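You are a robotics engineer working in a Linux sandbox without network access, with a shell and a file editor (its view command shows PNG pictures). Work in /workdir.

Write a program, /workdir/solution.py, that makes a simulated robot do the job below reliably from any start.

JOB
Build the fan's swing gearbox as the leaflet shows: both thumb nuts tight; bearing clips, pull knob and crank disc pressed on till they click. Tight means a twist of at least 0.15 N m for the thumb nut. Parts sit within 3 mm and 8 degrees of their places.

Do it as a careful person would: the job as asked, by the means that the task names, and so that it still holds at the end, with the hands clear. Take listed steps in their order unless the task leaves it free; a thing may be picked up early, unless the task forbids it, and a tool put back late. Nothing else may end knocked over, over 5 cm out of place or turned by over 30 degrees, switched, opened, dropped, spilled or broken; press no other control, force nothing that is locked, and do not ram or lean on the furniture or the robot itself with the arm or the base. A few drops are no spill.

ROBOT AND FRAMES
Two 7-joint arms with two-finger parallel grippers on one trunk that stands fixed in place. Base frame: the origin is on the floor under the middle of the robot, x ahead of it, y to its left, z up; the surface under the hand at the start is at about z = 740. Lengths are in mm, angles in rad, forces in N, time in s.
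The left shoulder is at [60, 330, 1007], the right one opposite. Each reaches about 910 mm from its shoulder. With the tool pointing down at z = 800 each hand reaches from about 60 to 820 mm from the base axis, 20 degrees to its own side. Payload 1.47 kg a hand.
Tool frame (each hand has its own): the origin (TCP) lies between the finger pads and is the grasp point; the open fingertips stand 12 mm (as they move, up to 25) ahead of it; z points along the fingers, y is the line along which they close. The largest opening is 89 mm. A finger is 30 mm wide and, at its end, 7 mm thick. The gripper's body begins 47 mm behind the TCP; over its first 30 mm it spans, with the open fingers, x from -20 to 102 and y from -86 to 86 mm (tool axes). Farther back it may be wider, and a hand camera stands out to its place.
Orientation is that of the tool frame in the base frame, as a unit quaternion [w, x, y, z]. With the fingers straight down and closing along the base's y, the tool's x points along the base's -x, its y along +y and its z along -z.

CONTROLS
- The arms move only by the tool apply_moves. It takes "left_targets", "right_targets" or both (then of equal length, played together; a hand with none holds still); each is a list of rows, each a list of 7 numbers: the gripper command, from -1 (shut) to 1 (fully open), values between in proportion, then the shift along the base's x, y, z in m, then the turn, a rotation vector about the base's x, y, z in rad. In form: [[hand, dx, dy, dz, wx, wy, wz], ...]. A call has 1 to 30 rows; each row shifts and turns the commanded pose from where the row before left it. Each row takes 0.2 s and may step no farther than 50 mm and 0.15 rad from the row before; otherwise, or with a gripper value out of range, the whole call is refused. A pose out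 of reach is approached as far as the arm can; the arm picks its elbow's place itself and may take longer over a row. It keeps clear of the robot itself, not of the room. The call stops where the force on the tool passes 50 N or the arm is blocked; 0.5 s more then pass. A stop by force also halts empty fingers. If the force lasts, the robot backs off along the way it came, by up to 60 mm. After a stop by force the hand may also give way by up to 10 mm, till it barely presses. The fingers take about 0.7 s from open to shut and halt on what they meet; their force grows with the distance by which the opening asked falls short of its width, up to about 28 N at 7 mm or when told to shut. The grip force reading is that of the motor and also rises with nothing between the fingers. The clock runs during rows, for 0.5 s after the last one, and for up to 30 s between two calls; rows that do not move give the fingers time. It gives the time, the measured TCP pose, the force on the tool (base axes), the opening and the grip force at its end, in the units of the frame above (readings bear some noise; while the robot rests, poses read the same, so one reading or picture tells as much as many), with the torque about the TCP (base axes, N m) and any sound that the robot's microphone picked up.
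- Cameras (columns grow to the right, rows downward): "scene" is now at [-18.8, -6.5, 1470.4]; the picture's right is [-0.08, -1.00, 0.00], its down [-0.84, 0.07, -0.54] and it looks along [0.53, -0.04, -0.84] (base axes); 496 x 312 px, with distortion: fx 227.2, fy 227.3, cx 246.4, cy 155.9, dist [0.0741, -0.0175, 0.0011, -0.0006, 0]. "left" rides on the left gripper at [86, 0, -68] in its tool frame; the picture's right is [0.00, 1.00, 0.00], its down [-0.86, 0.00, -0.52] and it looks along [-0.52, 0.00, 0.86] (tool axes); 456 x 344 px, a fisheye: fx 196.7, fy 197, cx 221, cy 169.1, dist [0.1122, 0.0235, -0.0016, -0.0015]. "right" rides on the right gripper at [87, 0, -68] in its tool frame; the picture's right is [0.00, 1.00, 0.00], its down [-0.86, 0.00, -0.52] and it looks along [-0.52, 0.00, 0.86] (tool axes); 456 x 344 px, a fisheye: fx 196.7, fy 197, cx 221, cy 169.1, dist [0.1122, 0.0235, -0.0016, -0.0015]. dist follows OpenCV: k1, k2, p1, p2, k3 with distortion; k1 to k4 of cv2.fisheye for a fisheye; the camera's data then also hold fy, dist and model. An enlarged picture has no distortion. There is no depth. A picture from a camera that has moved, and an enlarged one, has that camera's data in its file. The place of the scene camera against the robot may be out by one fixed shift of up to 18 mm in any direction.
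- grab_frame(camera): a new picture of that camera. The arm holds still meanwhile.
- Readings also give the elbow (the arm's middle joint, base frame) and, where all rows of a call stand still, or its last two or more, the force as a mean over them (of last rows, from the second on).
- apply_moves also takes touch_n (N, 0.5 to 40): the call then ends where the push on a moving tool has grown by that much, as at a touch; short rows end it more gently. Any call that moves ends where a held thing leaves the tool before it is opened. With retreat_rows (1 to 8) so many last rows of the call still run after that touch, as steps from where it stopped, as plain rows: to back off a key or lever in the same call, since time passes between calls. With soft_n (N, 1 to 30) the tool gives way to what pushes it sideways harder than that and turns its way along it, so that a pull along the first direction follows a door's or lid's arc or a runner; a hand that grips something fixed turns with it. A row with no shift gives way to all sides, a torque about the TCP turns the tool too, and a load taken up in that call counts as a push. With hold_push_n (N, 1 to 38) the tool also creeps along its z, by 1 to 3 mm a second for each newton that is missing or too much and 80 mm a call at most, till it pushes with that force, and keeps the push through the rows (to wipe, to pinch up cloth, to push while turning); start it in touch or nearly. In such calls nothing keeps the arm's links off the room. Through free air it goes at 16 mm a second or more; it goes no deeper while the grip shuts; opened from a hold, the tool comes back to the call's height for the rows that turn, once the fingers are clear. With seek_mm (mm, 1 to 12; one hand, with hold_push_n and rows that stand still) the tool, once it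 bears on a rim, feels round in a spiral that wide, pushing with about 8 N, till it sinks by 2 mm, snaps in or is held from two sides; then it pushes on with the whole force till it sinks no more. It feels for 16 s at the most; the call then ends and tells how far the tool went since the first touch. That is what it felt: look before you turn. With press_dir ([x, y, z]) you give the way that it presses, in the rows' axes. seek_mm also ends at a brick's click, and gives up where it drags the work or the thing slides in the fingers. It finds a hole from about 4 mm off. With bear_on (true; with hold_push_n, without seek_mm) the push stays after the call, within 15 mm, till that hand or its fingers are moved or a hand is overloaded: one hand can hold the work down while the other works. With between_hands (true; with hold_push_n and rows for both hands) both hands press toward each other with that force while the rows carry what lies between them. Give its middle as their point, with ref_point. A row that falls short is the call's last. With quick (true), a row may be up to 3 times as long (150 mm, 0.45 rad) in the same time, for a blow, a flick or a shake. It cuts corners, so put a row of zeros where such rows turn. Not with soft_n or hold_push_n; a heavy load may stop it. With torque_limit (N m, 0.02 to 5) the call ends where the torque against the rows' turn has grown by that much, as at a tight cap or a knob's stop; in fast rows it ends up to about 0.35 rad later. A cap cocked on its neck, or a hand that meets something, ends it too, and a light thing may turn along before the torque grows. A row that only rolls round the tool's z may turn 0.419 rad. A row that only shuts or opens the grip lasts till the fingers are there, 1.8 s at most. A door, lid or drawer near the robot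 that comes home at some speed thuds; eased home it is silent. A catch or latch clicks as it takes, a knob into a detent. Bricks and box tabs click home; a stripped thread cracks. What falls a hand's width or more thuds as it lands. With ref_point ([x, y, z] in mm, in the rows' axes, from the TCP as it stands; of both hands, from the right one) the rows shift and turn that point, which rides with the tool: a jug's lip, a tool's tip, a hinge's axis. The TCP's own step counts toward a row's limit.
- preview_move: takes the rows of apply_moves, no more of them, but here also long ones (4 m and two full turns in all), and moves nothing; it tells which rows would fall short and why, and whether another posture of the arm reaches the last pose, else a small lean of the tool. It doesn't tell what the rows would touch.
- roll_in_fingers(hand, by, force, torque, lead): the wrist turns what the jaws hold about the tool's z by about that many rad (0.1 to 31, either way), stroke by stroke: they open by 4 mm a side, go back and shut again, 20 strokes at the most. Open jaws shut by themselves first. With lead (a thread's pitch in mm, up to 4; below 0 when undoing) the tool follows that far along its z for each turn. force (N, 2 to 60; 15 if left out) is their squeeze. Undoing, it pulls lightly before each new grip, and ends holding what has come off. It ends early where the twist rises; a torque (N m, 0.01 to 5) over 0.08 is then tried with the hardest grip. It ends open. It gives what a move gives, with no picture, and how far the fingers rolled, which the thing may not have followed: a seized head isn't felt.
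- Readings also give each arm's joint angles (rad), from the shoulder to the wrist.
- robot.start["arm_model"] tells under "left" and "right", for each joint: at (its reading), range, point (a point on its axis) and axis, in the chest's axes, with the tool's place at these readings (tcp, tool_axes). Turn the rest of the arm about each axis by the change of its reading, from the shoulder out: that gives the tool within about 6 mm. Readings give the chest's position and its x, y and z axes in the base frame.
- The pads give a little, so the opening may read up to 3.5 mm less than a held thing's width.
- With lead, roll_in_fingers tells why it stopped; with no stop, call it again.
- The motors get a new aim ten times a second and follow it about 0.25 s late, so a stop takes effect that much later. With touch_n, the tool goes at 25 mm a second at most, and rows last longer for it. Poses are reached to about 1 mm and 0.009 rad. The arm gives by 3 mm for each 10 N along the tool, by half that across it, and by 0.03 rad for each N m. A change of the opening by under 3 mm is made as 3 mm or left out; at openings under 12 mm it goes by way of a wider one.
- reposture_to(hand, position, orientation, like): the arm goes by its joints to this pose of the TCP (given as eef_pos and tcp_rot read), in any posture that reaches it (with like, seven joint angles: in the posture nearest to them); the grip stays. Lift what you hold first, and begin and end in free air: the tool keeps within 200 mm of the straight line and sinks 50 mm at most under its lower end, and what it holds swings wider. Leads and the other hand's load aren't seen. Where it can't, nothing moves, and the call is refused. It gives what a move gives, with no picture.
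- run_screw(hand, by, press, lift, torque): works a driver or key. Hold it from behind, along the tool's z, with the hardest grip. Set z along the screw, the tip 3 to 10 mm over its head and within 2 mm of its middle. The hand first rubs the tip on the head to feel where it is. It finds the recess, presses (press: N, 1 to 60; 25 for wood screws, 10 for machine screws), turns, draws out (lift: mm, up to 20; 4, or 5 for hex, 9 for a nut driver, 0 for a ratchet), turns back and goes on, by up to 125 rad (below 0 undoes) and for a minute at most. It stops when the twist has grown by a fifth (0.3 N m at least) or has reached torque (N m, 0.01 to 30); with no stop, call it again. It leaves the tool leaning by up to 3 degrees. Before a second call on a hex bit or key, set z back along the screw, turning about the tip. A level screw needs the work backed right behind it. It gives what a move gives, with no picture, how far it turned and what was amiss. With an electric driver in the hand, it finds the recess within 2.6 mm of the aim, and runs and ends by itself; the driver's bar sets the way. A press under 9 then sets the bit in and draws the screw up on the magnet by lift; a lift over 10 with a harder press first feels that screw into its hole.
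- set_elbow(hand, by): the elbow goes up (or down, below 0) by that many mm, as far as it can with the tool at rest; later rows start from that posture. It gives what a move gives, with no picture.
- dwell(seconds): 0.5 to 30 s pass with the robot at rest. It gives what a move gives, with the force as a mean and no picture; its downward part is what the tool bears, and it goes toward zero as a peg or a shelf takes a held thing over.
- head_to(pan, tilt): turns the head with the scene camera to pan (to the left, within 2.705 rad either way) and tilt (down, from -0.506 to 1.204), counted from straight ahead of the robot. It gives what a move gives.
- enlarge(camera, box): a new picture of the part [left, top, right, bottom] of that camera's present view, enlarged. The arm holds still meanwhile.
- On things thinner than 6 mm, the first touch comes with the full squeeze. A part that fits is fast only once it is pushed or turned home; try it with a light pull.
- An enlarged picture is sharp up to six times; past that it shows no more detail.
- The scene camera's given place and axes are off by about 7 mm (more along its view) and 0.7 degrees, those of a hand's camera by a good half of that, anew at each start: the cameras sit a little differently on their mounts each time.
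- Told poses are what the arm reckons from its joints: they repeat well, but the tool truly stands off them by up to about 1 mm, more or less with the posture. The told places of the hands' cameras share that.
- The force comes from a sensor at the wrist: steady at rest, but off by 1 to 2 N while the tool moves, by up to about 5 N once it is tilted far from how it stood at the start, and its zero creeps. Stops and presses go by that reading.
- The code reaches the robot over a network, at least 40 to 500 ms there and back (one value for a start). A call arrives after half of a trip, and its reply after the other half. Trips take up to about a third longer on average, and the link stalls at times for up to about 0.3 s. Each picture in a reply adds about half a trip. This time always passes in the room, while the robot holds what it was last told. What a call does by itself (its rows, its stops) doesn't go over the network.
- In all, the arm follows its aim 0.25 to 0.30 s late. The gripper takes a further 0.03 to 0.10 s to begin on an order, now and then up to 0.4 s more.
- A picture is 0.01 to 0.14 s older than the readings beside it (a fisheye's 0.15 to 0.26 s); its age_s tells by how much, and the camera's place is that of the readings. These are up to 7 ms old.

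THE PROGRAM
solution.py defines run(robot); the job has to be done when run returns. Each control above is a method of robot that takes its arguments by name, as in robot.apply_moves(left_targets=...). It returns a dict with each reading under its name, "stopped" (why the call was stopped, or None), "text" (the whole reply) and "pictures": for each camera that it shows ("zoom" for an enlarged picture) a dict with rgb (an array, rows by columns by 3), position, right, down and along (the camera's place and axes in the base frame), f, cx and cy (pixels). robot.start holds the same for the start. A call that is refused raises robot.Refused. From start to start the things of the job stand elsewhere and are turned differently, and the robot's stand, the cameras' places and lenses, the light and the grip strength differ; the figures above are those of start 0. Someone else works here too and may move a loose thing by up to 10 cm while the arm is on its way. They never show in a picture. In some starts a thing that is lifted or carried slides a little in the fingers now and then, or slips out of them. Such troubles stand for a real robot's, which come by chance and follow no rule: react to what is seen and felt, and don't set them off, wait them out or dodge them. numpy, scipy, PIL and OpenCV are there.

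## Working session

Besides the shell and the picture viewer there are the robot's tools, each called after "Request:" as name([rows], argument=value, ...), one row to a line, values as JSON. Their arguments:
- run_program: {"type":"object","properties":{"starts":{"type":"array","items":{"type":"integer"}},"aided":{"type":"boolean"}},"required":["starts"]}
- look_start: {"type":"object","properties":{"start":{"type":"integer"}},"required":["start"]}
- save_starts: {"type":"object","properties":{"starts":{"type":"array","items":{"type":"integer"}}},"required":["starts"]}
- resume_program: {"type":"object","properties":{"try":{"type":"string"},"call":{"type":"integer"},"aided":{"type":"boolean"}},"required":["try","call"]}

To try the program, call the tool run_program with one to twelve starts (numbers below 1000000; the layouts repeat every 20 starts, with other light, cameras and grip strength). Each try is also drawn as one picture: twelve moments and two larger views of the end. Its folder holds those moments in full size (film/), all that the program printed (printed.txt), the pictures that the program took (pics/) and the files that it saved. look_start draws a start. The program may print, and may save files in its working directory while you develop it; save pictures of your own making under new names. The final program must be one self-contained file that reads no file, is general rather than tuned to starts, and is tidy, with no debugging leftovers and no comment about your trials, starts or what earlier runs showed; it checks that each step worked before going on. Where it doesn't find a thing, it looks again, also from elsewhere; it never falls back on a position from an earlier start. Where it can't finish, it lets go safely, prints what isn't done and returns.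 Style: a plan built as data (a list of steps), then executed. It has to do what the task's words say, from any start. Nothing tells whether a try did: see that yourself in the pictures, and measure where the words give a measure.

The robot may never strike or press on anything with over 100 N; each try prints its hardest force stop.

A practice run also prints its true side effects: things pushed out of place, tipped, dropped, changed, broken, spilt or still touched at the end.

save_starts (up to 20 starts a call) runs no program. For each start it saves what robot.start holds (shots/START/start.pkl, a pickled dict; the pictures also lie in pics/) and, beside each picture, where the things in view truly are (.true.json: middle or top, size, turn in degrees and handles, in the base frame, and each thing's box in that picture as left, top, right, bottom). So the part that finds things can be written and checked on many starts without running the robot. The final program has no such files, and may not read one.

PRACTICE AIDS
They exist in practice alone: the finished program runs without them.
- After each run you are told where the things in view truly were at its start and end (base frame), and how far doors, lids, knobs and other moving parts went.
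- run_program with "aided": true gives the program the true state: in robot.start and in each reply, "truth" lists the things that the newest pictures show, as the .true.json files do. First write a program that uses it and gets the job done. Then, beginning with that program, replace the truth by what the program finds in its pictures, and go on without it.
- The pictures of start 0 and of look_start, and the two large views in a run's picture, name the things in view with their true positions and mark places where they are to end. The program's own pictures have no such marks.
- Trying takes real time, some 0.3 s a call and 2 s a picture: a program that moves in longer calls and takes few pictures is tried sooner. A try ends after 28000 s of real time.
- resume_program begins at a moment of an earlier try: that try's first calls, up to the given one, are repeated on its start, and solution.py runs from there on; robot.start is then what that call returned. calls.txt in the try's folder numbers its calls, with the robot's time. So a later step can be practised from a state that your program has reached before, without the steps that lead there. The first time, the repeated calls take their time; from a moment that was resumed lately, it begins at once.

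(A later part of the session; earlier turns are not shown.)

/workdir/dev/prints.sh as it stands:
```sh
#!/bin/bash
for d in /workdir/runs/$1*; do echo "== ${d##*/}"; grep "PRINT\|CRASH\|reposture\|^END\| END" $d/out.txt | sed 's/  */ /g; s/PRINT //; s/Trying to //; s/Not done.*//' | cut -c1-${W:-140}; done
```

Request:
run_program(starts=[300,301,302,303,304,305,306,307,308,309,310,311], aided=true)

```text
start 300: the program ran to its end; ended at 2013 s after 957 calls; force stops 0; side effects: none; picture: runs/040_start300/film.png
truly, at the start (base frame, mm): steel worm middle [498.0, 210.0, 753.0], turned -137.0 degrees; long steel axle middle [562.0, 209.0, 775.0], turned -90.0 degrees; long steel axle middle [562.0, 165.0, 775.0], turned -90.0 degrees; white worm wheel middle [298.0, -33.0, 756.0], turned 173.0 degrees; yellow double gear middle [418.0, 13.0, 760.0], turned 26.0 degrees; gear spacer middle [418.0, 80.0, 756.0], turned -167.0 degrees; large red gear middle [352.0, -195.0, 757.0], turned -90.0 degrees; clutch sleeve middle [271.0, 23.0, 749.0], turned -90.0 degrees; gear cover middle [464.0, -275.0, 761.0], turned -8.0 degrees; bearing clip middle [412.0, -119.0, 752.0], turned -126.0 degrees; bearing clip middle [513.0, 323.0, 752.0], turned -143.0 degrees; thumb nut middle [640.0, -142.0, 746.0], turned -89.0 degrees; thumb nut middle [552.0, -36.0, 754.0], turned 124.0 degrees; pull knob middle [324.0, -102.0, 758.0], turned -137.0 degrees; crank disc middle [571.0, -134.0, 757.0], turned -93.0 degrees; gear case middle [487.0, -50.0, 774.0], turned -90.0 degrees
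truly, at the end (base frame, mm): steel worm middle [491.0, -3.0, 762.0], turned 90.0 degrees; long steel axle middle [490.0, -75.0, 777.0], turned 133.0 degrees; long steel axle middle [491.0, -24.0, 777.0], turned 132.0 degrees; white worm wheel middle [491.0, -24.0, 766.0], turned -93.0 degrees; yellow double gear middle [490.0, -47.0, 770.0], turned 11.0 degrees; gear spacer middle [490.0, -74.0, 766.0], turned 53.0 degrees; large red gear middle [490.0, -74.0, 779.0], turned 48.0 degrees; clutch sleeve middle [491.0, -24.0, 779.0], turned -3.0 degrees; gear cover middle [491.0, -49.0, 776.0], turned 89.0 degrees; bearing clip middle [510.0, -3.0, 768.0], turned -91.0 degrees; bearing clip middle [472.0, -2.0, 768.0], turned 89.0 degrees; thumb nut middle [489.0, -120.0, 795.0], turned 176.0 degrees; thumb nut middle [492.0, 22.0, 795.0], turned -52.0 degrees; pull knob middle [491.0, -24.0, 804.0], turned -35.0 degrees; crank disc middle [490.0, -75.0, 798.0], turned -92.0 degrees; white plug middle [543.0, 525.0, 746.0], turned 90.0 degrees

start 301: the program ran to its end; ended at 2150 s after 972 calls; force stops 0; side effects: none; picture: runs/040_start301/film.png
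truly, at the start (base frame, mm): steel worm middle [446.0, 81.0, 753.0], turned -109.0 degrees; long steel axle middle [612.0, 309.0, 775.0], turned -90.0 degrees; short brass axle middle [612.0, 221.0, 765.0], turned -90.0 degrees; long steel axle middle [612.0, 265.0, 775.0], turned -90.0 degrees; white worm wheel middle [632.0, 32.0, 756.0], turned 45.0 degrees; yellow double gear middle [692.0, 166.0, 752.0], turned -18.0 degrees; gear spacer middle [432.0, 423.0, 756.0], turned -83.0 degrees; large red gear middle [402.0, -95.0, 757.0], turned -90.0 degrees; clutch sleeve middle [313.0, 16.0, 747.0], turned -85.0 degrees; gear cover middle [587.0, -175.0, 761.0], turned -90.0 degrees; bearing clip middle [668.0, 309.0, 752.0], turned 151.0 degrees; bearing clip middle [352.0, 201.0, 752.0], turned -146.0 degrees; thumb nut middle [644.0, -146.0, 754.0], turned 168.0 degrees; thumb nut middle [320.0, -289.0, 750.0], turned 69.0 degrees; pull knob middle [456.0, -211.0, 758.0], turned -102.0 degrees; crank disc middle [514.0, -98.0, 757.0], turned 89.0 degrees
truly, at the end (base frame, mm): steel worm middle [537.0, 94.0, 762.0], turned 90.0 degrees; long steel axle middle [537.0, 22.0, 777.0], turned 78.0 degrees; white worm wheel middle [537.0, 73.0, 766.0], turned -45.0 degrees; yellow double gear middle [537.0, 49.0, 770.0], turned -106.0 degrees; gear spacer middle [537.0, 22.0, 766.0], turned 95.0 degrees; large red gear middle [537.0, 22.0, 779.0], turned 150.0 degrees; clutch sleeve middle [537.0, 73.0, 779.0], turned 67.0 degrees; gear cover middle [538.0, 48.0, 776.0], turned 90.0 degrees; bearing clip middle [518.0, 94.0, 768.0], turned -90.0 degrees; bearing clip middle [556.0, 94.0, 768.0], turned -91.0 degrees; thumb nut middle [538.0, 118.0, 795.0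], turned 173.0 degrees; thumb nut middle [536.0, -24.0, 795.0], turned 22.0 degrees; pull knob middle [537.0, 73.0, 804.0], turned -34.0 degrees; crank disc middle [537.0, 22.0, 798.0], turned -91.0 degrees; purple plug middle [593.0, 541.0, 746.0], turned 90.0 degrees; red plug middle [593.0, 583.0, 746.0], turned 90.0 degrees

start 302: the program ran to its end; ended at 2096 s after 927 calls; force stops 0; side effects: none; picture: runs/040_start302/film.png
truly, at the start (base frame, mm): steel worm middle [694.0, 261.0, 745.0], turned -5.0 degrees; long steel axle middle [612.0, 209.0, 775.0], turned -90.0 degrees; long steel axle middle [612.0, 165.0, 775.0], turned -90.0 degrees; white worm wheel middle [410.0, -7.0, 756.0], turned -66.0 degrees; yellow double gear middle [567.0, 135.0, 760.0], turned 158.0 degrees; gear spacer middle [648.0, 88.0, 756.0], turned 60.0 degrees; large red gear middle [402.0, -195.0, 757.0], turned -90.0 degrees; clutch sleeve middle [505.0, -356.0, 752.0], turned 93.0 degrees; gear cover middle [610.0, -355.0, 761.0], turned 171.0 degrees; bearing clip middle [412.0, 222.0, 752.0], turned -107.0 degrees; bearing clip middle [515.0, 216.0, 752.0], turned -55.0 degrees; thumb nut middle [510.0, -246.0, 754.0], turned -46.0 degrees; thumb nut middle [440.0, -350.0, 754.0], turned -7.0 degrees; pull knob middle [378.0, -65.0, 758.0], turned 64.0 degrees; crank disc middle [600.0, -156.0, 757.0], turned -80.0 degrees; blue work board middle [502.0, -50.0, 750.0], turned -90.0 degrees
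truly, at the end (base frame, mm): steel worm middle [538.0, -5.0, 762.0], turned 89.0 degrees; long steel axle middle [537.0, -77.0, 777.0], turned 170.0 degrees; long steel axle middle [538.0, -26.0, 777.0], turned 97.0 degrees; white worm wheel middle [538.0, -27.0, 766.0], turned 163.0 degrees; yellow double gear middle [538.0, -50.0, 770.0], turned -148.0 degrees; gear spacer middle [537.0, -77.0, 766.0], turned -32.0 degrees; large red gear middle [537.0, -77.0, 779.0], turned -73.0 degrees; clutch sleeve middle [538.0, -26.0, 779.0], turned 34.0 degrees; gear cover middle [538.0, -52.0, 776.0], turned -91.0 degrees; bearing clip middle [519.0, -5.0, 768.0], turned 89.0 degrees; bearing clip middle [557.0, -6.0, 768.0], turned -91.0 degrees; thumb nut middle [539.0, 19.0, 795.0], turned -100.0 degrees; thumb nut middle [536.0, -123.0, 795.0], turned 6.0 degrees; pull knob middle [538.0, -26.0, 804.0], turned -73.0 degrees; crank disc middle [537.0, -77.0, 798.0], turned -91.0 degrees; white plug middle [593.0, 525.0, 746.0], turned 90.0 degrees

start 303: the program ran to its end; ended at 7752 s after 3292 calls; force stops 0; side effects: none; picture: runs/040_start303/film.png
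truly, at the start (base frame, mm): steel worm middle [468.0, 38.0, 753.0], turned -139.0 degrees; long steel axle middle [662.0, 259.0, 775.0], turned -90.0 degrees; long steel axle middle [662.0, 215.0, 775.0], turned -90.0 degrees; white worm wheel middle [715.0, 29.0, 756.0], turned 140.0 degrees; yellow double gear middle [514.0, -100.0, 760.0], turned 36.0 degrees; gear spacer middle [614.0, 375.0, 756.0], turned -88.0 degrees; large red gear middle [452.0, -145.0, 757.0], turned -90.0 degrees; clutch sleeve middle [683.0, -36.0, 752.0], turned -146.0 degrees; gear cover middle [609.0, -305.0, 761.0], turned -98.0 degrees; bearing clip middle [414.0, 244.0, 752.0], turned 16.0 degrees; bearing clip middle [554.0, 338.0, 752.0], turned 74.0 degrees; thumb nut middle [515.0, -373.0, 754.0], turned 131.0 degrees; thumb nut middle [390.0, -326.0, 754.0], turned -156.0 degrees; pull knob middle [518.0, -42.0, 758.0], turned 75.0 degrees; crank disc middle [403.0, -103.0, 757.0], turned 3.0 degrees; blue work board middle [552.0, 0.0, 750.0], turned -90.0 degrees
truly, at the end (base frame, mm): steel worm middle [588.0, 47.0, 762.0], turned -90.0 degrees; long steel axle middle [588.0, 25.0, 777.0], turned 89.0 degrees; white worm wheel middle [715.0, 29.0, 756.0], turned 140.0 degrees; yellow double gear middle [514.0, -100.0, 760.0], turned 36.0 degrees; gear spacer middle [614.0, 375.0, 756.0], turned -88.0 degrees; large red gear middle [452.0, -145.0, 757.0], turned -90.0 degrees; clutch sleeve middle [683.0, -36.0, 752.0], turned -146.0 degrees; gear cover middle [609.0, -305.0, 761.0], turned -98.0 degrees; bearing clip middle [608.0, 46.0, 768.0], turned -91.0 degrees; bearing clip middle [570.0, 47.0, 768.0], turned 89.0 degrees; thumb nut middle [515.0, -373.0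, 754.0], turned 131.0 degrees; thumb nut middle [390.0, -326.0, 754.0], turned -156.0 degrees; pull knob middle [520.0, -42.0, 758.0], turned -15.0 degrees; crank disc middle [403.0, -103.0, 757.0], turned 3.0 degrees; white plug middle [643.0, 575.0, 746.0], turned 90.0 degrees; red plug middle [643.0, 533.0, 746.0], turned 90.0 degrees
CRASH

start 304: the program ran to its end; ended at 2613 s after 1230 calls; force stops 0; side effects: none; picture: runs/040_start304/film.png
truly, at the start (base frame, mm): steel worm middle [660.0, 331.0, 753.0], turned 58.0 degrees; long steel axle middle [612.0, 259.0, 775.0], turned -90.0 degrees; short brass axle middle [612.0, 171.0, 765.0], turned -90.0 degrees; long steel axle middle [612.0, 215.0, 775.0], turned -90.0 degrees; white worm wheel middle [312.0, 233.0, 752.0], turned -6.0 degrees; yellow double gear middle [428.0, -32.0, 760.0], turned -84.0 degrees; gear spacer middle [367.0, 328.0, 756.0], turned 147.0 degrees; large red gear middle [402.0, -145.0, 757.0], turned -90.0 degrees; clutch sleeve middle [671.0, -125.0, 752.0], turned -87.0 degrees; gear cover middle [561.0, -321.0, 761.0], turned 84.0 degrees; bearing clip middle [592.0, 325.0, 752.0], turned 149.0 degrees; bearing clip middle [362.0, 147.0, 752.0], turned -84.0 degrees; thumb nut middle [609.0, -12.0, 754.0], turned -139.0 degrees; thumb nut middle [338.0, -124.0, 754.0], turned 28.0 degrees; pull knob middle [673.0, -84.0, 758.0], turned -57.0 degrees; crank disc middle [486.0, -334.0, 757.0], turned -155.0 degrees
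truly, at the end (base frame, mm): steel worm middle [538.0, 47.0, 762.0], turned 90.0 degrees; long steel axle middle [537.0, -26.0, 777.0], turned 48.0 degrees; short brass axle middle [538.0, 2.0, 767.0], turned 45.0 degrees; long steel axle middle [531.0, 16.0, 760.0], turned 125.0 degrees; white worm wheel middle [312.0, 233.0, 752.0], turned -6.0 degrees; yellow double gear middle [428.0, -32.0, 760.0], turned -84.0 degrees; gear spacer middle [367.0, 328.0, 756.0], turned 147.0 degrees; large red gear middle [402.0, -145.0, 757.0], turned -90.0 degrees; clutch sleeve middle [671.0, -125.0, 752.0], turned -87.0 degrees; gear cover middle [561.0, -321.0, 761.0], turned 84.0 degrees; bearing clip middle [519.0, 47.0, 768.0], turned 90.0 degrees; bearing clip middle [557.0, 46.0, 768.0], turned -90.0 degrees; thumb nut middle [609.0, -12.0, 754.0], turned -139.0 degrees; thumb nut middle [338.0, -124.0, 754.0], turned 28.0 degrees; pull knob middle [675.0, -83.0, 758.0], turned 32.0 degrees; crank disc middle [486.0, -334.0, 757.0], turned -155.0 degrees

start 305: the program ran to its end; ended at 2166 s after 1050 calls; force stops 0; side effects: none; picture: runs/040_start305/film.png
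truly, at the start (base frame, mm): steel worm middle [556.0, -49.0, 753.0], turned 106.0 degrees; long steel axle middle [512.0, 259.0, 775.0], turned -90.0 degrees; short brass axle middle [512.0, 171.0, 765.0], turned -90.0 degrees; long steel axle middle [512.0, 215.0, 775.0], turned -90.0 degrees; white worm wheel middle [406.0, -160.0, 756.0], turned -163.0 degrees; yellow double gear middle [293.0, 48.0, 760.0], turned 162.0 degrees; gear spacer middle [553.0, 165.0, 756.0], turned 36.0 degrees; large red gear middle [302.0, -145.0, 757.0], turned -90.0 degrees; clutch sleeve middle [386.0, 113.0, 752.0], turned 77.0 degrees; gear cover middle [284.0, -69.0, 761.0], turned 9.0 degrees; bearing clip middle [287.0, 278.0, 752.0], turned -117.0 degrees; bearing clip middle [280.0, 346.0, 752.0], turned -126.0 degrees; thumb nut middle [560.0, -214.0, 754.0], turned 166.0 degrees; thumb nut middle [545.0, -121.0, 754.0], turned -16.0 degrees; pull knob middle [499.0, -7.0, 758.0], turned 168.0 degrees; crank disc middle [427.0, -246.0, 757.0], turned -172.0 degrees
truly, at the end (base frame, mm): steel worm middle [439.0, 51.0, 762.0], turned -93.0 degrees; long steel axle middle [435.0, -21.0, 777.0], turned 115.0 degrees; long steel axle middle [438.0, 30.0, 777.0], turned 158.0 degrees; white worm wheel middle [438.0, 30.0, 766.0], turned 143.0 degrees; yellow double gear middle [436.0, 6.0, 770.0], turned 162.0 degrees; gear spacer middle [436.0, -21.0, 766.0], turned -68.0 degrees; large red gear middle [436.0, -21.0, 779.0], turned 134.0 degrees; clutch sleeve middle [438.0, 30.0, 779.0], turned 59.0 degrees; gear cover middle [437.0, 5.0, 776.0], turned -93.0 degrees; bearing clip middle [458.0, 50.0, 768.0], turned -93.0 degrees; bearing clip middle [420.0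, 52.0, 768.0], turned 86.0 degrees; thumb nut middle [433.0, -66.0, 795.0], turned -160.0 degrees; thumb nut middle [440.0, 76.0, 795.0], turned 30.0 degrees; pull knob middle [438.0, 30.0, 804.0], turned -44.0 degrees; crank disc middle [435.0, -21.0, 798.0], turned -95.0 degrees; white plug middle [493.0, 575.0, 746.0], turned 90.0 degrees

start 306: the program ran to its end; ended at 1979 s after 983 calls; force stops 0; side effects: none; picture: runs/040_start306/film.png
truly, at the start (base frame, mm): steel worm middle [476.0, -22.0, 753.0], turned 128.0 degrees; long steel axle middle [662.0, 309.0, 775.0], turned -90.0 degrees; long steel axle middle [662.0, 265.0, 775.0], turned -90.0 degrees; white worm wheel middle [642.0, 403.0, 756.0], turned 34.0 degrees; yellow double gear middle [482.0, 407.0, 760.0], turned -173.0 degrees; gear spacer middle [496.0, 283.0, 756.0], turned 144.0 degrees; large red gear middle [452.0, -95.0, 757.0], turned -90.0 degrees; clutch sleeve middle [408.0, 10.0, 752.0], turned 138.0 degrees; gear cover middle [645.0, -223.0, 761.0], turned 165.0 degrees; bearing clip middle [401.0, -24.0, 752.0], turned -65.0 degrees; bearing clip middle [378.0, 216.0, 752.0], turned -170.0 degrees; thumb nut middle [516.0, -86.0, 754.0], turned -79.0 degrees; thumb nut middle [529.0, -318.0, 754.0], turned -39.0 degrees; pull knob middle [623.0, -68.0, 758.0], turned -35.0 degrees; crank disc middle [666.0, -11.0, 757.0], turned -61.0 degrees; blue work board middle [552.0, 50.0, 750.0], turned -90.0 degrees
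truly, at the end (base frame, mm): steel worm middle [588.0, 94.0, 762.0], turned -90.0 degrees; long steel axle middle [588.0, 22.0, 777.0], turned -74.0 degrees; long steel axle middle [587.0, 73.0, 777.0], turned 75.0 degrees; white worm wheel middle [588.0, 73.0, 766.0], turned 165.0 degrees; yellow double gear middle [588.0, 49.0, 770.0], turned -164.0 degrees; gear spacer middle [588.0, 22.0, 766.0], turned 6.0 degrees; large red gear middle [588.0, 22.0, 779.0], turned -118.0 degrees; clutch sleeve middle [588.0, 73.0, 779.0], turned -30.0 degrees; gear cover middle [588.0, 47.0, 776.0], turned -90.0 degrees; bearing clip middle [568.0, 94.0, 768.0], turned 90.0 degrees; bearing clip middle [606.0, 94.0, 768.0], turned 90.0 degrees; thumb nut middle [587.0, 119.0, 795.0], turned 179.0 degrees; thumb nut middle [588.0, -23.0, 795.0], turned 116.0 degrees; pull knob middle [587.0, 73.0, 804.0], turned -32.0 degrees; crank disc middle [588.0, 22.0, 798.0], turned -90.0 degrees; purple plug middle [643.0, 541.0, 746.0], turned 90.0 degrees

start 307: the program ran to its end; ended at 2104 s after 1051 calls; force stops 0; side effects: none; picture: runs/040_start307/film.png
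truly, at the start (base frame, mm): steel worm middle [714.0, -4.0, 753.0], turned -176.0 degrees; long steel axle middle [712.0, 309.0, 775.0], turned -90.0 degrees; long steel axle middle [712.0, 265.0, 775.0], turned -90.0 degrees; white worm wheel middle [413.0, 43.0, 753.0], turned -164.0 degrees; yellow double gear middle [431.0, 227.0, 760.0], turned 103.0 degrees; gear spacer middle [701.0, 176.0, 756.0], turned 54.0 degrees; large red gear middle [502.0, -95.0, 757.0], turned -90.0 degrees; clutch sleeve middle [728.0, -46.0, 752.0], turned -91.0 degrees; gear cover middle [626.0, -263.0, 761.0], turned 77.0 degrees; bearing clip middle [501.0, 148.0, 752.0], turned -117.0 degrees; bearing clip middle [498.0, 66.0, 752.0], turned -61.0 degrees; thumb nut middle [473.0, -234.0, 754.0], turned 118.0 degrees; thumb nut middle [759.0, -87.0, 754.0], turned -34.0 degrees; pull knob middle [424.0, -166.0, 758.0], turned -146.0 degrees; crank disc middle [538.0, -337.0, 757.0], turned -53.0 degrees; blue work board middle [602.0, 50.0, 750.0], turned -90.0 degrees
truly, at the end (base frame, mm): steel worm middle [638.0, 98.0, 762.0], turned -91.0 degrees; long steel axle middle [635.0, 26.0, 777.0], turned -87.0 degrees; long steel axle middle [637.0, 77.0, 777.0], turned 134.0 degrees; white worm wheel middle [637.0, 77.0, 766.0], turned -82.0 degrees; yellow double gear middle [636.0, 53.0, 770.0], turned -111.0 degrees; gear spacer middle [635.0, 26.0, 766.0], turned 5.0 degrees; large red gear middle [635.0, 26.0, 779.0], turned 97.0 degrees; gear cover middle [635.0, 51.0, 776.0], turned 89.0 degrees; bearing clip middle [656.0, 98.0, 768.0], turned -91.0 degrees; bearing clip middle [618.0, 98.0, 768.0], turned 89.0 degrees; thumb nut middle [634.0, -20.0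, 795.0], turned -126.0 degrees; thumb nut middle [637.0, 122.0, 795.0], turned -51.0 degrees; pull knob middle [636.0, 77.0, 804.0], turned -65.0 degrees; crank disc middle [635.0, 26.0, 798.0], turned -89.0 degrees; purple plug middle [693.0, 541.0, 746.0], turned 90.0 degrees; red plug middle [693.0, 583.0, 746.0], turned 90.0 degrees

start 308: the program ran to its end; ended at 1936 s after 962 calls; force stops 0; side effects: none; picture: runs/040_start308/film.png
truly, at the start (base frame, mm): steel worm middle [551.0, 1.0, 753.0], turned -87.0 degrees; long steel axle middle [512.0, 259.0, 775.0], turned -90.0 degrees; long steel axle middle [512.0, 215.0, 775.0], turned -90.0 degrees; white worm wheel middle [349.0, 272.0, 756.0], turned -99.0 degrees; yellow double gear middle [258.0, 36.0, 760.0], turned -136.0 degrees; gear spacer middle [573.0, 137.0, 756.0], turned -37.0 degrees; large red gear middle [302.0, -145.0, 757.0], turned -90.0 degrees; clutch sleeve middle [319.0, -55.0, 752.0], turned 57.0 degrees; gear cover middle [356.0, -302.0, 761.0], turned 8.0 degrees; bearing clip middle [454.0, 376.0, 752.0], turned -10.0 degrees; bearing clip middle [542.0, 92.0, 752.0], turned -78.0 degrees; thumb nut middle [568.0, -205.0, 754.0], turned 65.0 degrees; thumb nut middle [458.0, 113.0, 754.0], turned 34.0 degrees; pull knob middle [267.0, -213.0, 758.0], turned -108.0 degrees; crank disc middle [223.0, -263.0, 756.0], turned 128.0 degrees; gear case middle [437.0, 0.0, 774.0], turned -90.0 degrees
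truly, at the end (base frame, mm): steel worm middle [436.0, 48.0, 762.0], turned -91.0 degrees; long steel axle middle [435.0, -24.0, 777.0], turned -101.0 degrees; long steel axle middle [436.0, 27.0, 777.0], turned 71.0 degrees; white worm wheel middle [436.0, 27.0, 766.0], turned 169.0 degrees; yellow double gear middle [435.0, 3.0, 770.0], turned -2.0 degrees; gear spacer middle [435.0, -24.0, 766.0], turned 127.0 degrees; large red gear middle [435.0, -24.0, 779.0], turned -169.0 degrees; clutch sleeve middle [436.0, 27.0, 779.0], turned -131.0 degrees; gear cover middle [435.0, 2.0, 776.0], turned 89.0 degrees; bearing clip middle [417.0, 48.0, 768.0], turned 89.0 degrees; bearing clip middle [455.0, 48.0, 768.0], turned 89.0 degrees; thumb nut middle [434.0, -69.0, 795.0], turned -3.0 degrees; thumb nut middle [437.0, 73.0, 795.0], turned 150.0 degrees; pull knob middle [436.0, 27.0, 804.0], turned -35.0 degrees; crank disc middle [435.0, -24.0, 798.0], turned -89.0 degrees; white plug middle [493.0, 575.0, 746.0], turned 90.0 degrees

start 309: the program ran to its end; ended at 2130 s after 973 calls; force stops 0; side effects: none; picture: runs/040_start309/film.png
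truly, at the start (base frame, mm): steel worm middle [390.0, 151.0, 753.0], turned -151.0 degrees; long steel axle middle [662.0, 209.0, 775.0], turned -90.0 degrees; long steel axle middle [662.0, 165.0, 775.0], turned -90.0 degrees; white worm wheel middle [380.0, -126.0, 756.0], turned 91.0 degrees; yellow double gear middle [458.0, 315.0, 760.0], turned 52.0 degrees; gear spacer middle [363.0, 211.0, 748.0], turned -110.0 degrees; large red gear middle [452.0, -195.0, 757.0], turned -90.0 degrees; clutch sleeve middle [733.0, -168.0, 747.0], turned 100.0 degrees; gear cover middle [717.0, -32.0, 761.0], turned 89.0 degrees; bearing clip middle [544.0, 334.0, 752.0], turned -160.0 degrees; bearing clip middle [406.0, 225.0, 752.0], turned -66.0 degrees; thumb nut middle [526.0, -395.0, 754.0], turned -45.0 degrees; thumb nut middle [585.0, -176.0, 754.0], turned 66.0 degrees; pull knob middle [444.0, -400.0, 758.0], turned -12.0 degrees; crank disc middle [499.0, -107.0, 757.0], turned 35.0 degrees; blue work board middle [552.0, -50.0, 750.0], turned -90.0 degrees
truly, at the end (base frame, mm): steel worm middle [587.0, -4.0, 762.0], turned 88.0 degrees; long steel axle middle [585.0, -76.0, 777.0], turned 87.0 degrees; long steel axle middle [586.0, -25.0, 777.0], turned 130.0 degrees; white worm wheel middle [587.0, -26.0, 766.0], turned 96.0 degrees; yellow double gear middle [586.0, -50.0, 770.0], turned -126.0 degrees; gear spacer middle [585.0, -76.0, 766.0], turned -23.0 degrees; large red gear middle [585.0, -76.0, 779.0], turned -170.0 degrees; clutch sleeve middle [586.0, -25.0, 779.0], turned -43.0 degrees; gear cover middle [586.0, -51.0, 776.0], turned 88.0 degrees; bearing clip middle [568.0, -4.0, 768.0], turned 87.0 degrees; bearing clip middle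 [606.0, -5.0, 768.0], turned -92.0 degrees; thumb nut middle [583.0, -122.0, 795.0], turned 24.0 degrees; thumb nut middle [588.0, 20.0, 795.0], turned 94.0 degrees; pull knob middle [586.0, -25.0, 804.0], turned -51.0 degrees; crank disc middle [585.0, -76.0, 798.0], turned -92.0 degrees; white plug middle [643.0, 525.0, 746.0], turned 90.0 degrees

start 310: the program ran to its end; ended at 2031 s after 991 calls; force stops 0; side effects: none; picture: runs/040_start310/film.png
truly, at the start (base frame, mm): steel worm middle [337.0, 48.0, 753.0], turned -90.0 degrees; long steel axle middle [612.0, 259.0, 775.0], turned -90.0 degrees; long steel axle middle [612.0, 215.0, 775.0], turned -90.0 degrees; white worm wheel middle [662.0, 128.0, 756.0], turned 10.0 degrees; yellow double gear middle [622.0, 8.0, 760.0], turned -170.0 degrees; gear spacer middle [478.0, 291.0, 756.0], turned -64.0 degrees; large red gear middle [402.0, -145.0, 757.0], turned -90.0 degrees; clutch sleeve middle [482.0, -119.0, 752.0], turned -98.0 degrees; gear cover middle [529.0, -346.0, 761.0], turned -14.0 degrees; bearing clip middle [474.0, -75.0, 752.0], turned 135.0 degrees; bearing clip middle [531.0, 189.0, 752.0], turned 5.0 degrees; thumb nut middle [593.0, 130.0, 754.0], turned 0.0 degrees; thumb nut middle [425.0, -97.0, 754.0], turned -145.0 degrees; pull knob middle [610.0, -80.0, 758.0], turned -84.0 degrees; crank disc middle [360.0, -328.0, 757.0], turned -86.0 degrees; gear case middle [537.0, 0.0, 774.0], turned -90.0 degrees
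truly, at the end (base frame, mm): steel worm middle [538.0, 46.0, 762.0], turned 88.0 degrees; long steel axle middle [535.0, -26.0, 777.0], turned 77.0 degrees; white worm wheel middle [537.0, 25.0, 766.0], turned -109.0 degrees; yellow double gear middle [537.0, 1.0, 770.0], turned -33.0 degrees; gear spacer middle [535.0, -26.0, 766.0], turned 24.0 degrees; large red gear middle [536.0, -26.0, 779.0], turned -39.0 degrees; clutch sleeve middle [537.0, 25.0, 779.0], turned 162.0 degrees; gear cover middle [536.0, -1.0, 776.0], turned 87.0 degrees; bearing clip middle [519.0, 47.0, 768.0], turned -92.0 degrees; bearing clip middle [557.0, 45.0, 768.0], turned 88.0 degrees; thumb nut middle [539.0, 71.0, 795.0], turned -24.0 degrees; thumb nut middle [533.0, -71.0, 795.0], turned 8.0 degrees; pull knob middle [537.0, 25.0, 804.0], turned -37.0 degrees; crank disc middle [535.0, -26.0, 798.0], turned -92.0 degrees; white plug middle [593.0, 575.0, 746.0], turned 90.0 degrees; red plug middle [593.0, 533.0, 746.0], turned 90.0 degrees

start 311: the program ran to its end; ended at 1975 s after 913 calls; force stops 0; side effects: none; picture: runs/040_start311/film.png
truly, at the start (base frame, mm): steel worm middle [286.0, 251.0, 753.0], turned -95.0 degrees; long steel axle middle [512.0, 259.0, 775.0], turned -90.0 degrees; long steel axle middle [512.0, 215.0, 775.0], turned -90.0 degrees; white worm wheel middle [252.0, 342.0, 756.0], turned 98.0 degrees; yellow double gear middle [561.0, 312.0, 760.0], turned -165.0 degrees; gear spacer middle [306.0, 186.0, 756.0], turned 23.0 degrees; large red gear middle [302.0, -145.0, 757.0], turned -90.0 degrees; clutch sleeve middle [379.0, 84.0, 752.0], turned 151.0 degrees; gear cover middle [525.0, -211.0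, 761.0], turned -77.0 degrees; bearing clip middle [264.0, 113.0, 752.0], turned 106.0 degrees; bearing clip middle [499.0, 81.0, 752.0], turned 6.0 degrees; thumb nut middle [331.0, -3.0, 754.0], turned 119.0 degrees; thumb nut middle [317.0, 79.0, 754.0], turned -27.0 degrees; pull knob middle [293.0, -93.0, 758.0], turned 144.0 degrees; crank disc middle [229.0, 3.0, 757.0], turned -125.0 degrees; gear case middle [437.0, 0.0, 774.0], turned -90.0 degrees
truly, at the end (base frame, mm): steel worm middle [441.0, 52.0, 762.0], turned -93.0 degrees; long steel axle middle [438.0, -20.0, 777.0], turned 132.0 degrees; white worm wheel middle [440.0, 31.0, 766.0], turned -139.0 degrees; yellow double gear middle [439.0, 7.0, 770.0], turned -78.0 degrees; gear spacer middle [438.0, -20.0, 766.0], turned 98.0 degrees; large red gear middle [438.0, -20.0, 779.0], turned -138.0 degrees; clutch sleeve middle [440.0, 31.0, 779.0], turned 7.0 degrees; gear cover middle [439.0, 6.0, 776.0], turned 87.0 degrees; bearing clip middle [422.0, 52.0, 768.0], turned 87.0 degrees; bearing clip middle [460.0, 51.0, 768.0], turned -93.0 degrees; thumb nut middle [442.0, 76.0, 795.0], turned -77.0 degrees; thumb nut middle [436.0, -66.0, 795.0], turned 136.0 degrees; pull knob middle [440.0, 31.0, 804.0], turned 151.0 degrees; crank disc middle [438.0, -20.0, 798.0], turned -92.0 degrees; white plug middle [493.0, 575.0, 746.0], turned 90.0 degrees; red plug middle [493.0, 533.0, 746.0], turned 90.0 degrees
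```

```bash
cd /workdir && dev/prints.sh 040 | cut -c1-150
```

```text
== 040_start300
 564 c262 v83 put on the second bearing clip: the bearing clip slipped from the fingers.
2013 c957 v246 END real 4085 cpu 278
== 040_start301
2060 c926 v231 reposture_to left aim [ 380. 280. 1060.] yaw 95 tilt -0 is [516.1 -89.6 863.9] yaw 92 tilt 0 [ 3.06 -1.29 -1.61 1.42 -1.29 1.
2150 c972 v241 END real 4360 cpu 291
== 040_start302
2096 c927 v241 END real 4161 cpu 255
== 040_start303
 923 c406 v116 put in the first steel axle: the long steel axle slipped from the fingers.
1855 c809 v271 put in the second steel axle: the long steel axle is not where it was.
2748 c1205 v425 put in the second steel axle: the long steel axle is not where it was.
3707 c1611 v579 put in the second steel axle: the long steel axle is not where it was.
4329 c1884 v684 put in the second steel axle: the long steel axle is not where it was.
5260 c2269 v834 put in the second steel axle: the long steel axle is not where it was.
6159 c2637 v980 put in the second steel axle: the long steel axle is not where it was.
7134 c3043 v1136 put in the second steel axle: the long steel axle is not where it was.
7752 c3292 v1234 Stopped: dev time limit. 
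7752 c3292 v1234 CRASH Traceback (most recent call last):
7752 c3292 v1234 END real 9001 cpu 2073
== 040_start304
 639 c296 v90 put on the second bearing clip: the bearing clip is not in its seat.
 774 c370 v107 put in the brass axle: the short brass axle slipped from the fingers.
1051 c505 v160 put in the brass axle: there is no way to grip the short brass axle.
1145 c534 v168 put in the brass axle: the short brass axle slipped from the fingers.
1437 c707 v194 reposture_to left aim [ 380. 280. 1060.] yaw -157 tilt -0 is [540.9 -74.9 889.2] yaw -112 tilt -0 [ 3.06 -1.23 -1.63 1.34 -1.
1437 c707 v194 put in the second steel axle: it found no way there; nothing moved.
1458 c715 v195 make a fresh start: the long steel axle slipped from the fingers.
1588 c785 v215 put in the second steel axle: the long steel axle is not in its seat.
1600 c795 v215 reposture_to left aim [ 380. 280. 1060.] yaw 156 tilt -0 is [581. -25.7 992.5] yaw 177 tilt 0 [ 3.06 -1.06 -1.64 1.11 -1.07 1
1955 c965 v281 put in the second steel axle: the long steel axle is not where it was.
1992 c988 v290 put in the second steel axle: there is no way to grip the long steel axle.
2057 c1009 v299 put in the second steel axle: there is no way to grip the long steel axle.
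2126 c1034 v308 put in the second steel axle: there is no way to grip the long steel axle.
2501 c1200 v371 put in the second steel axle: there is no way to grip the long steel axle.
2578 c1228 v380 put in the second steel axle: there is no way to grip the long steel axle.
2578 c1228 v380 Stopped: 8 attempts to put in the second steel axle failed. 
2613 c1229 v380 END real 4385 cpu 747
== 040_start305
2166 c1050 v247 END real 4582 cpu 267
== 040_start306
 931 c496 v137 put on the double gear: the yellow double gear slipped from the fingers.
1979 c983 v241 END real 4114 cpu 249
== 040_start307
 528 c224 v74 put on the first bearing clip: the bearing clip is not where it was.
2104 c1051 v242 END real 4518 cpu 290
== 040_start308
1936 c962 v235 END real 4011 cpu 261
== 040_start309
2130 c973 v247 END real 4368 cpu 269
== 040_start310
2030 c991 v241 END real 4128 cpu 280
== 040_start311
 935 c466 v139 put on the spacer: the gear spacer is not where it was.
1782 c806 v215 put on the pull knob: the pull knob slipped from the fingers.
1974 c913 v240 END real 4094 cpu 278
```

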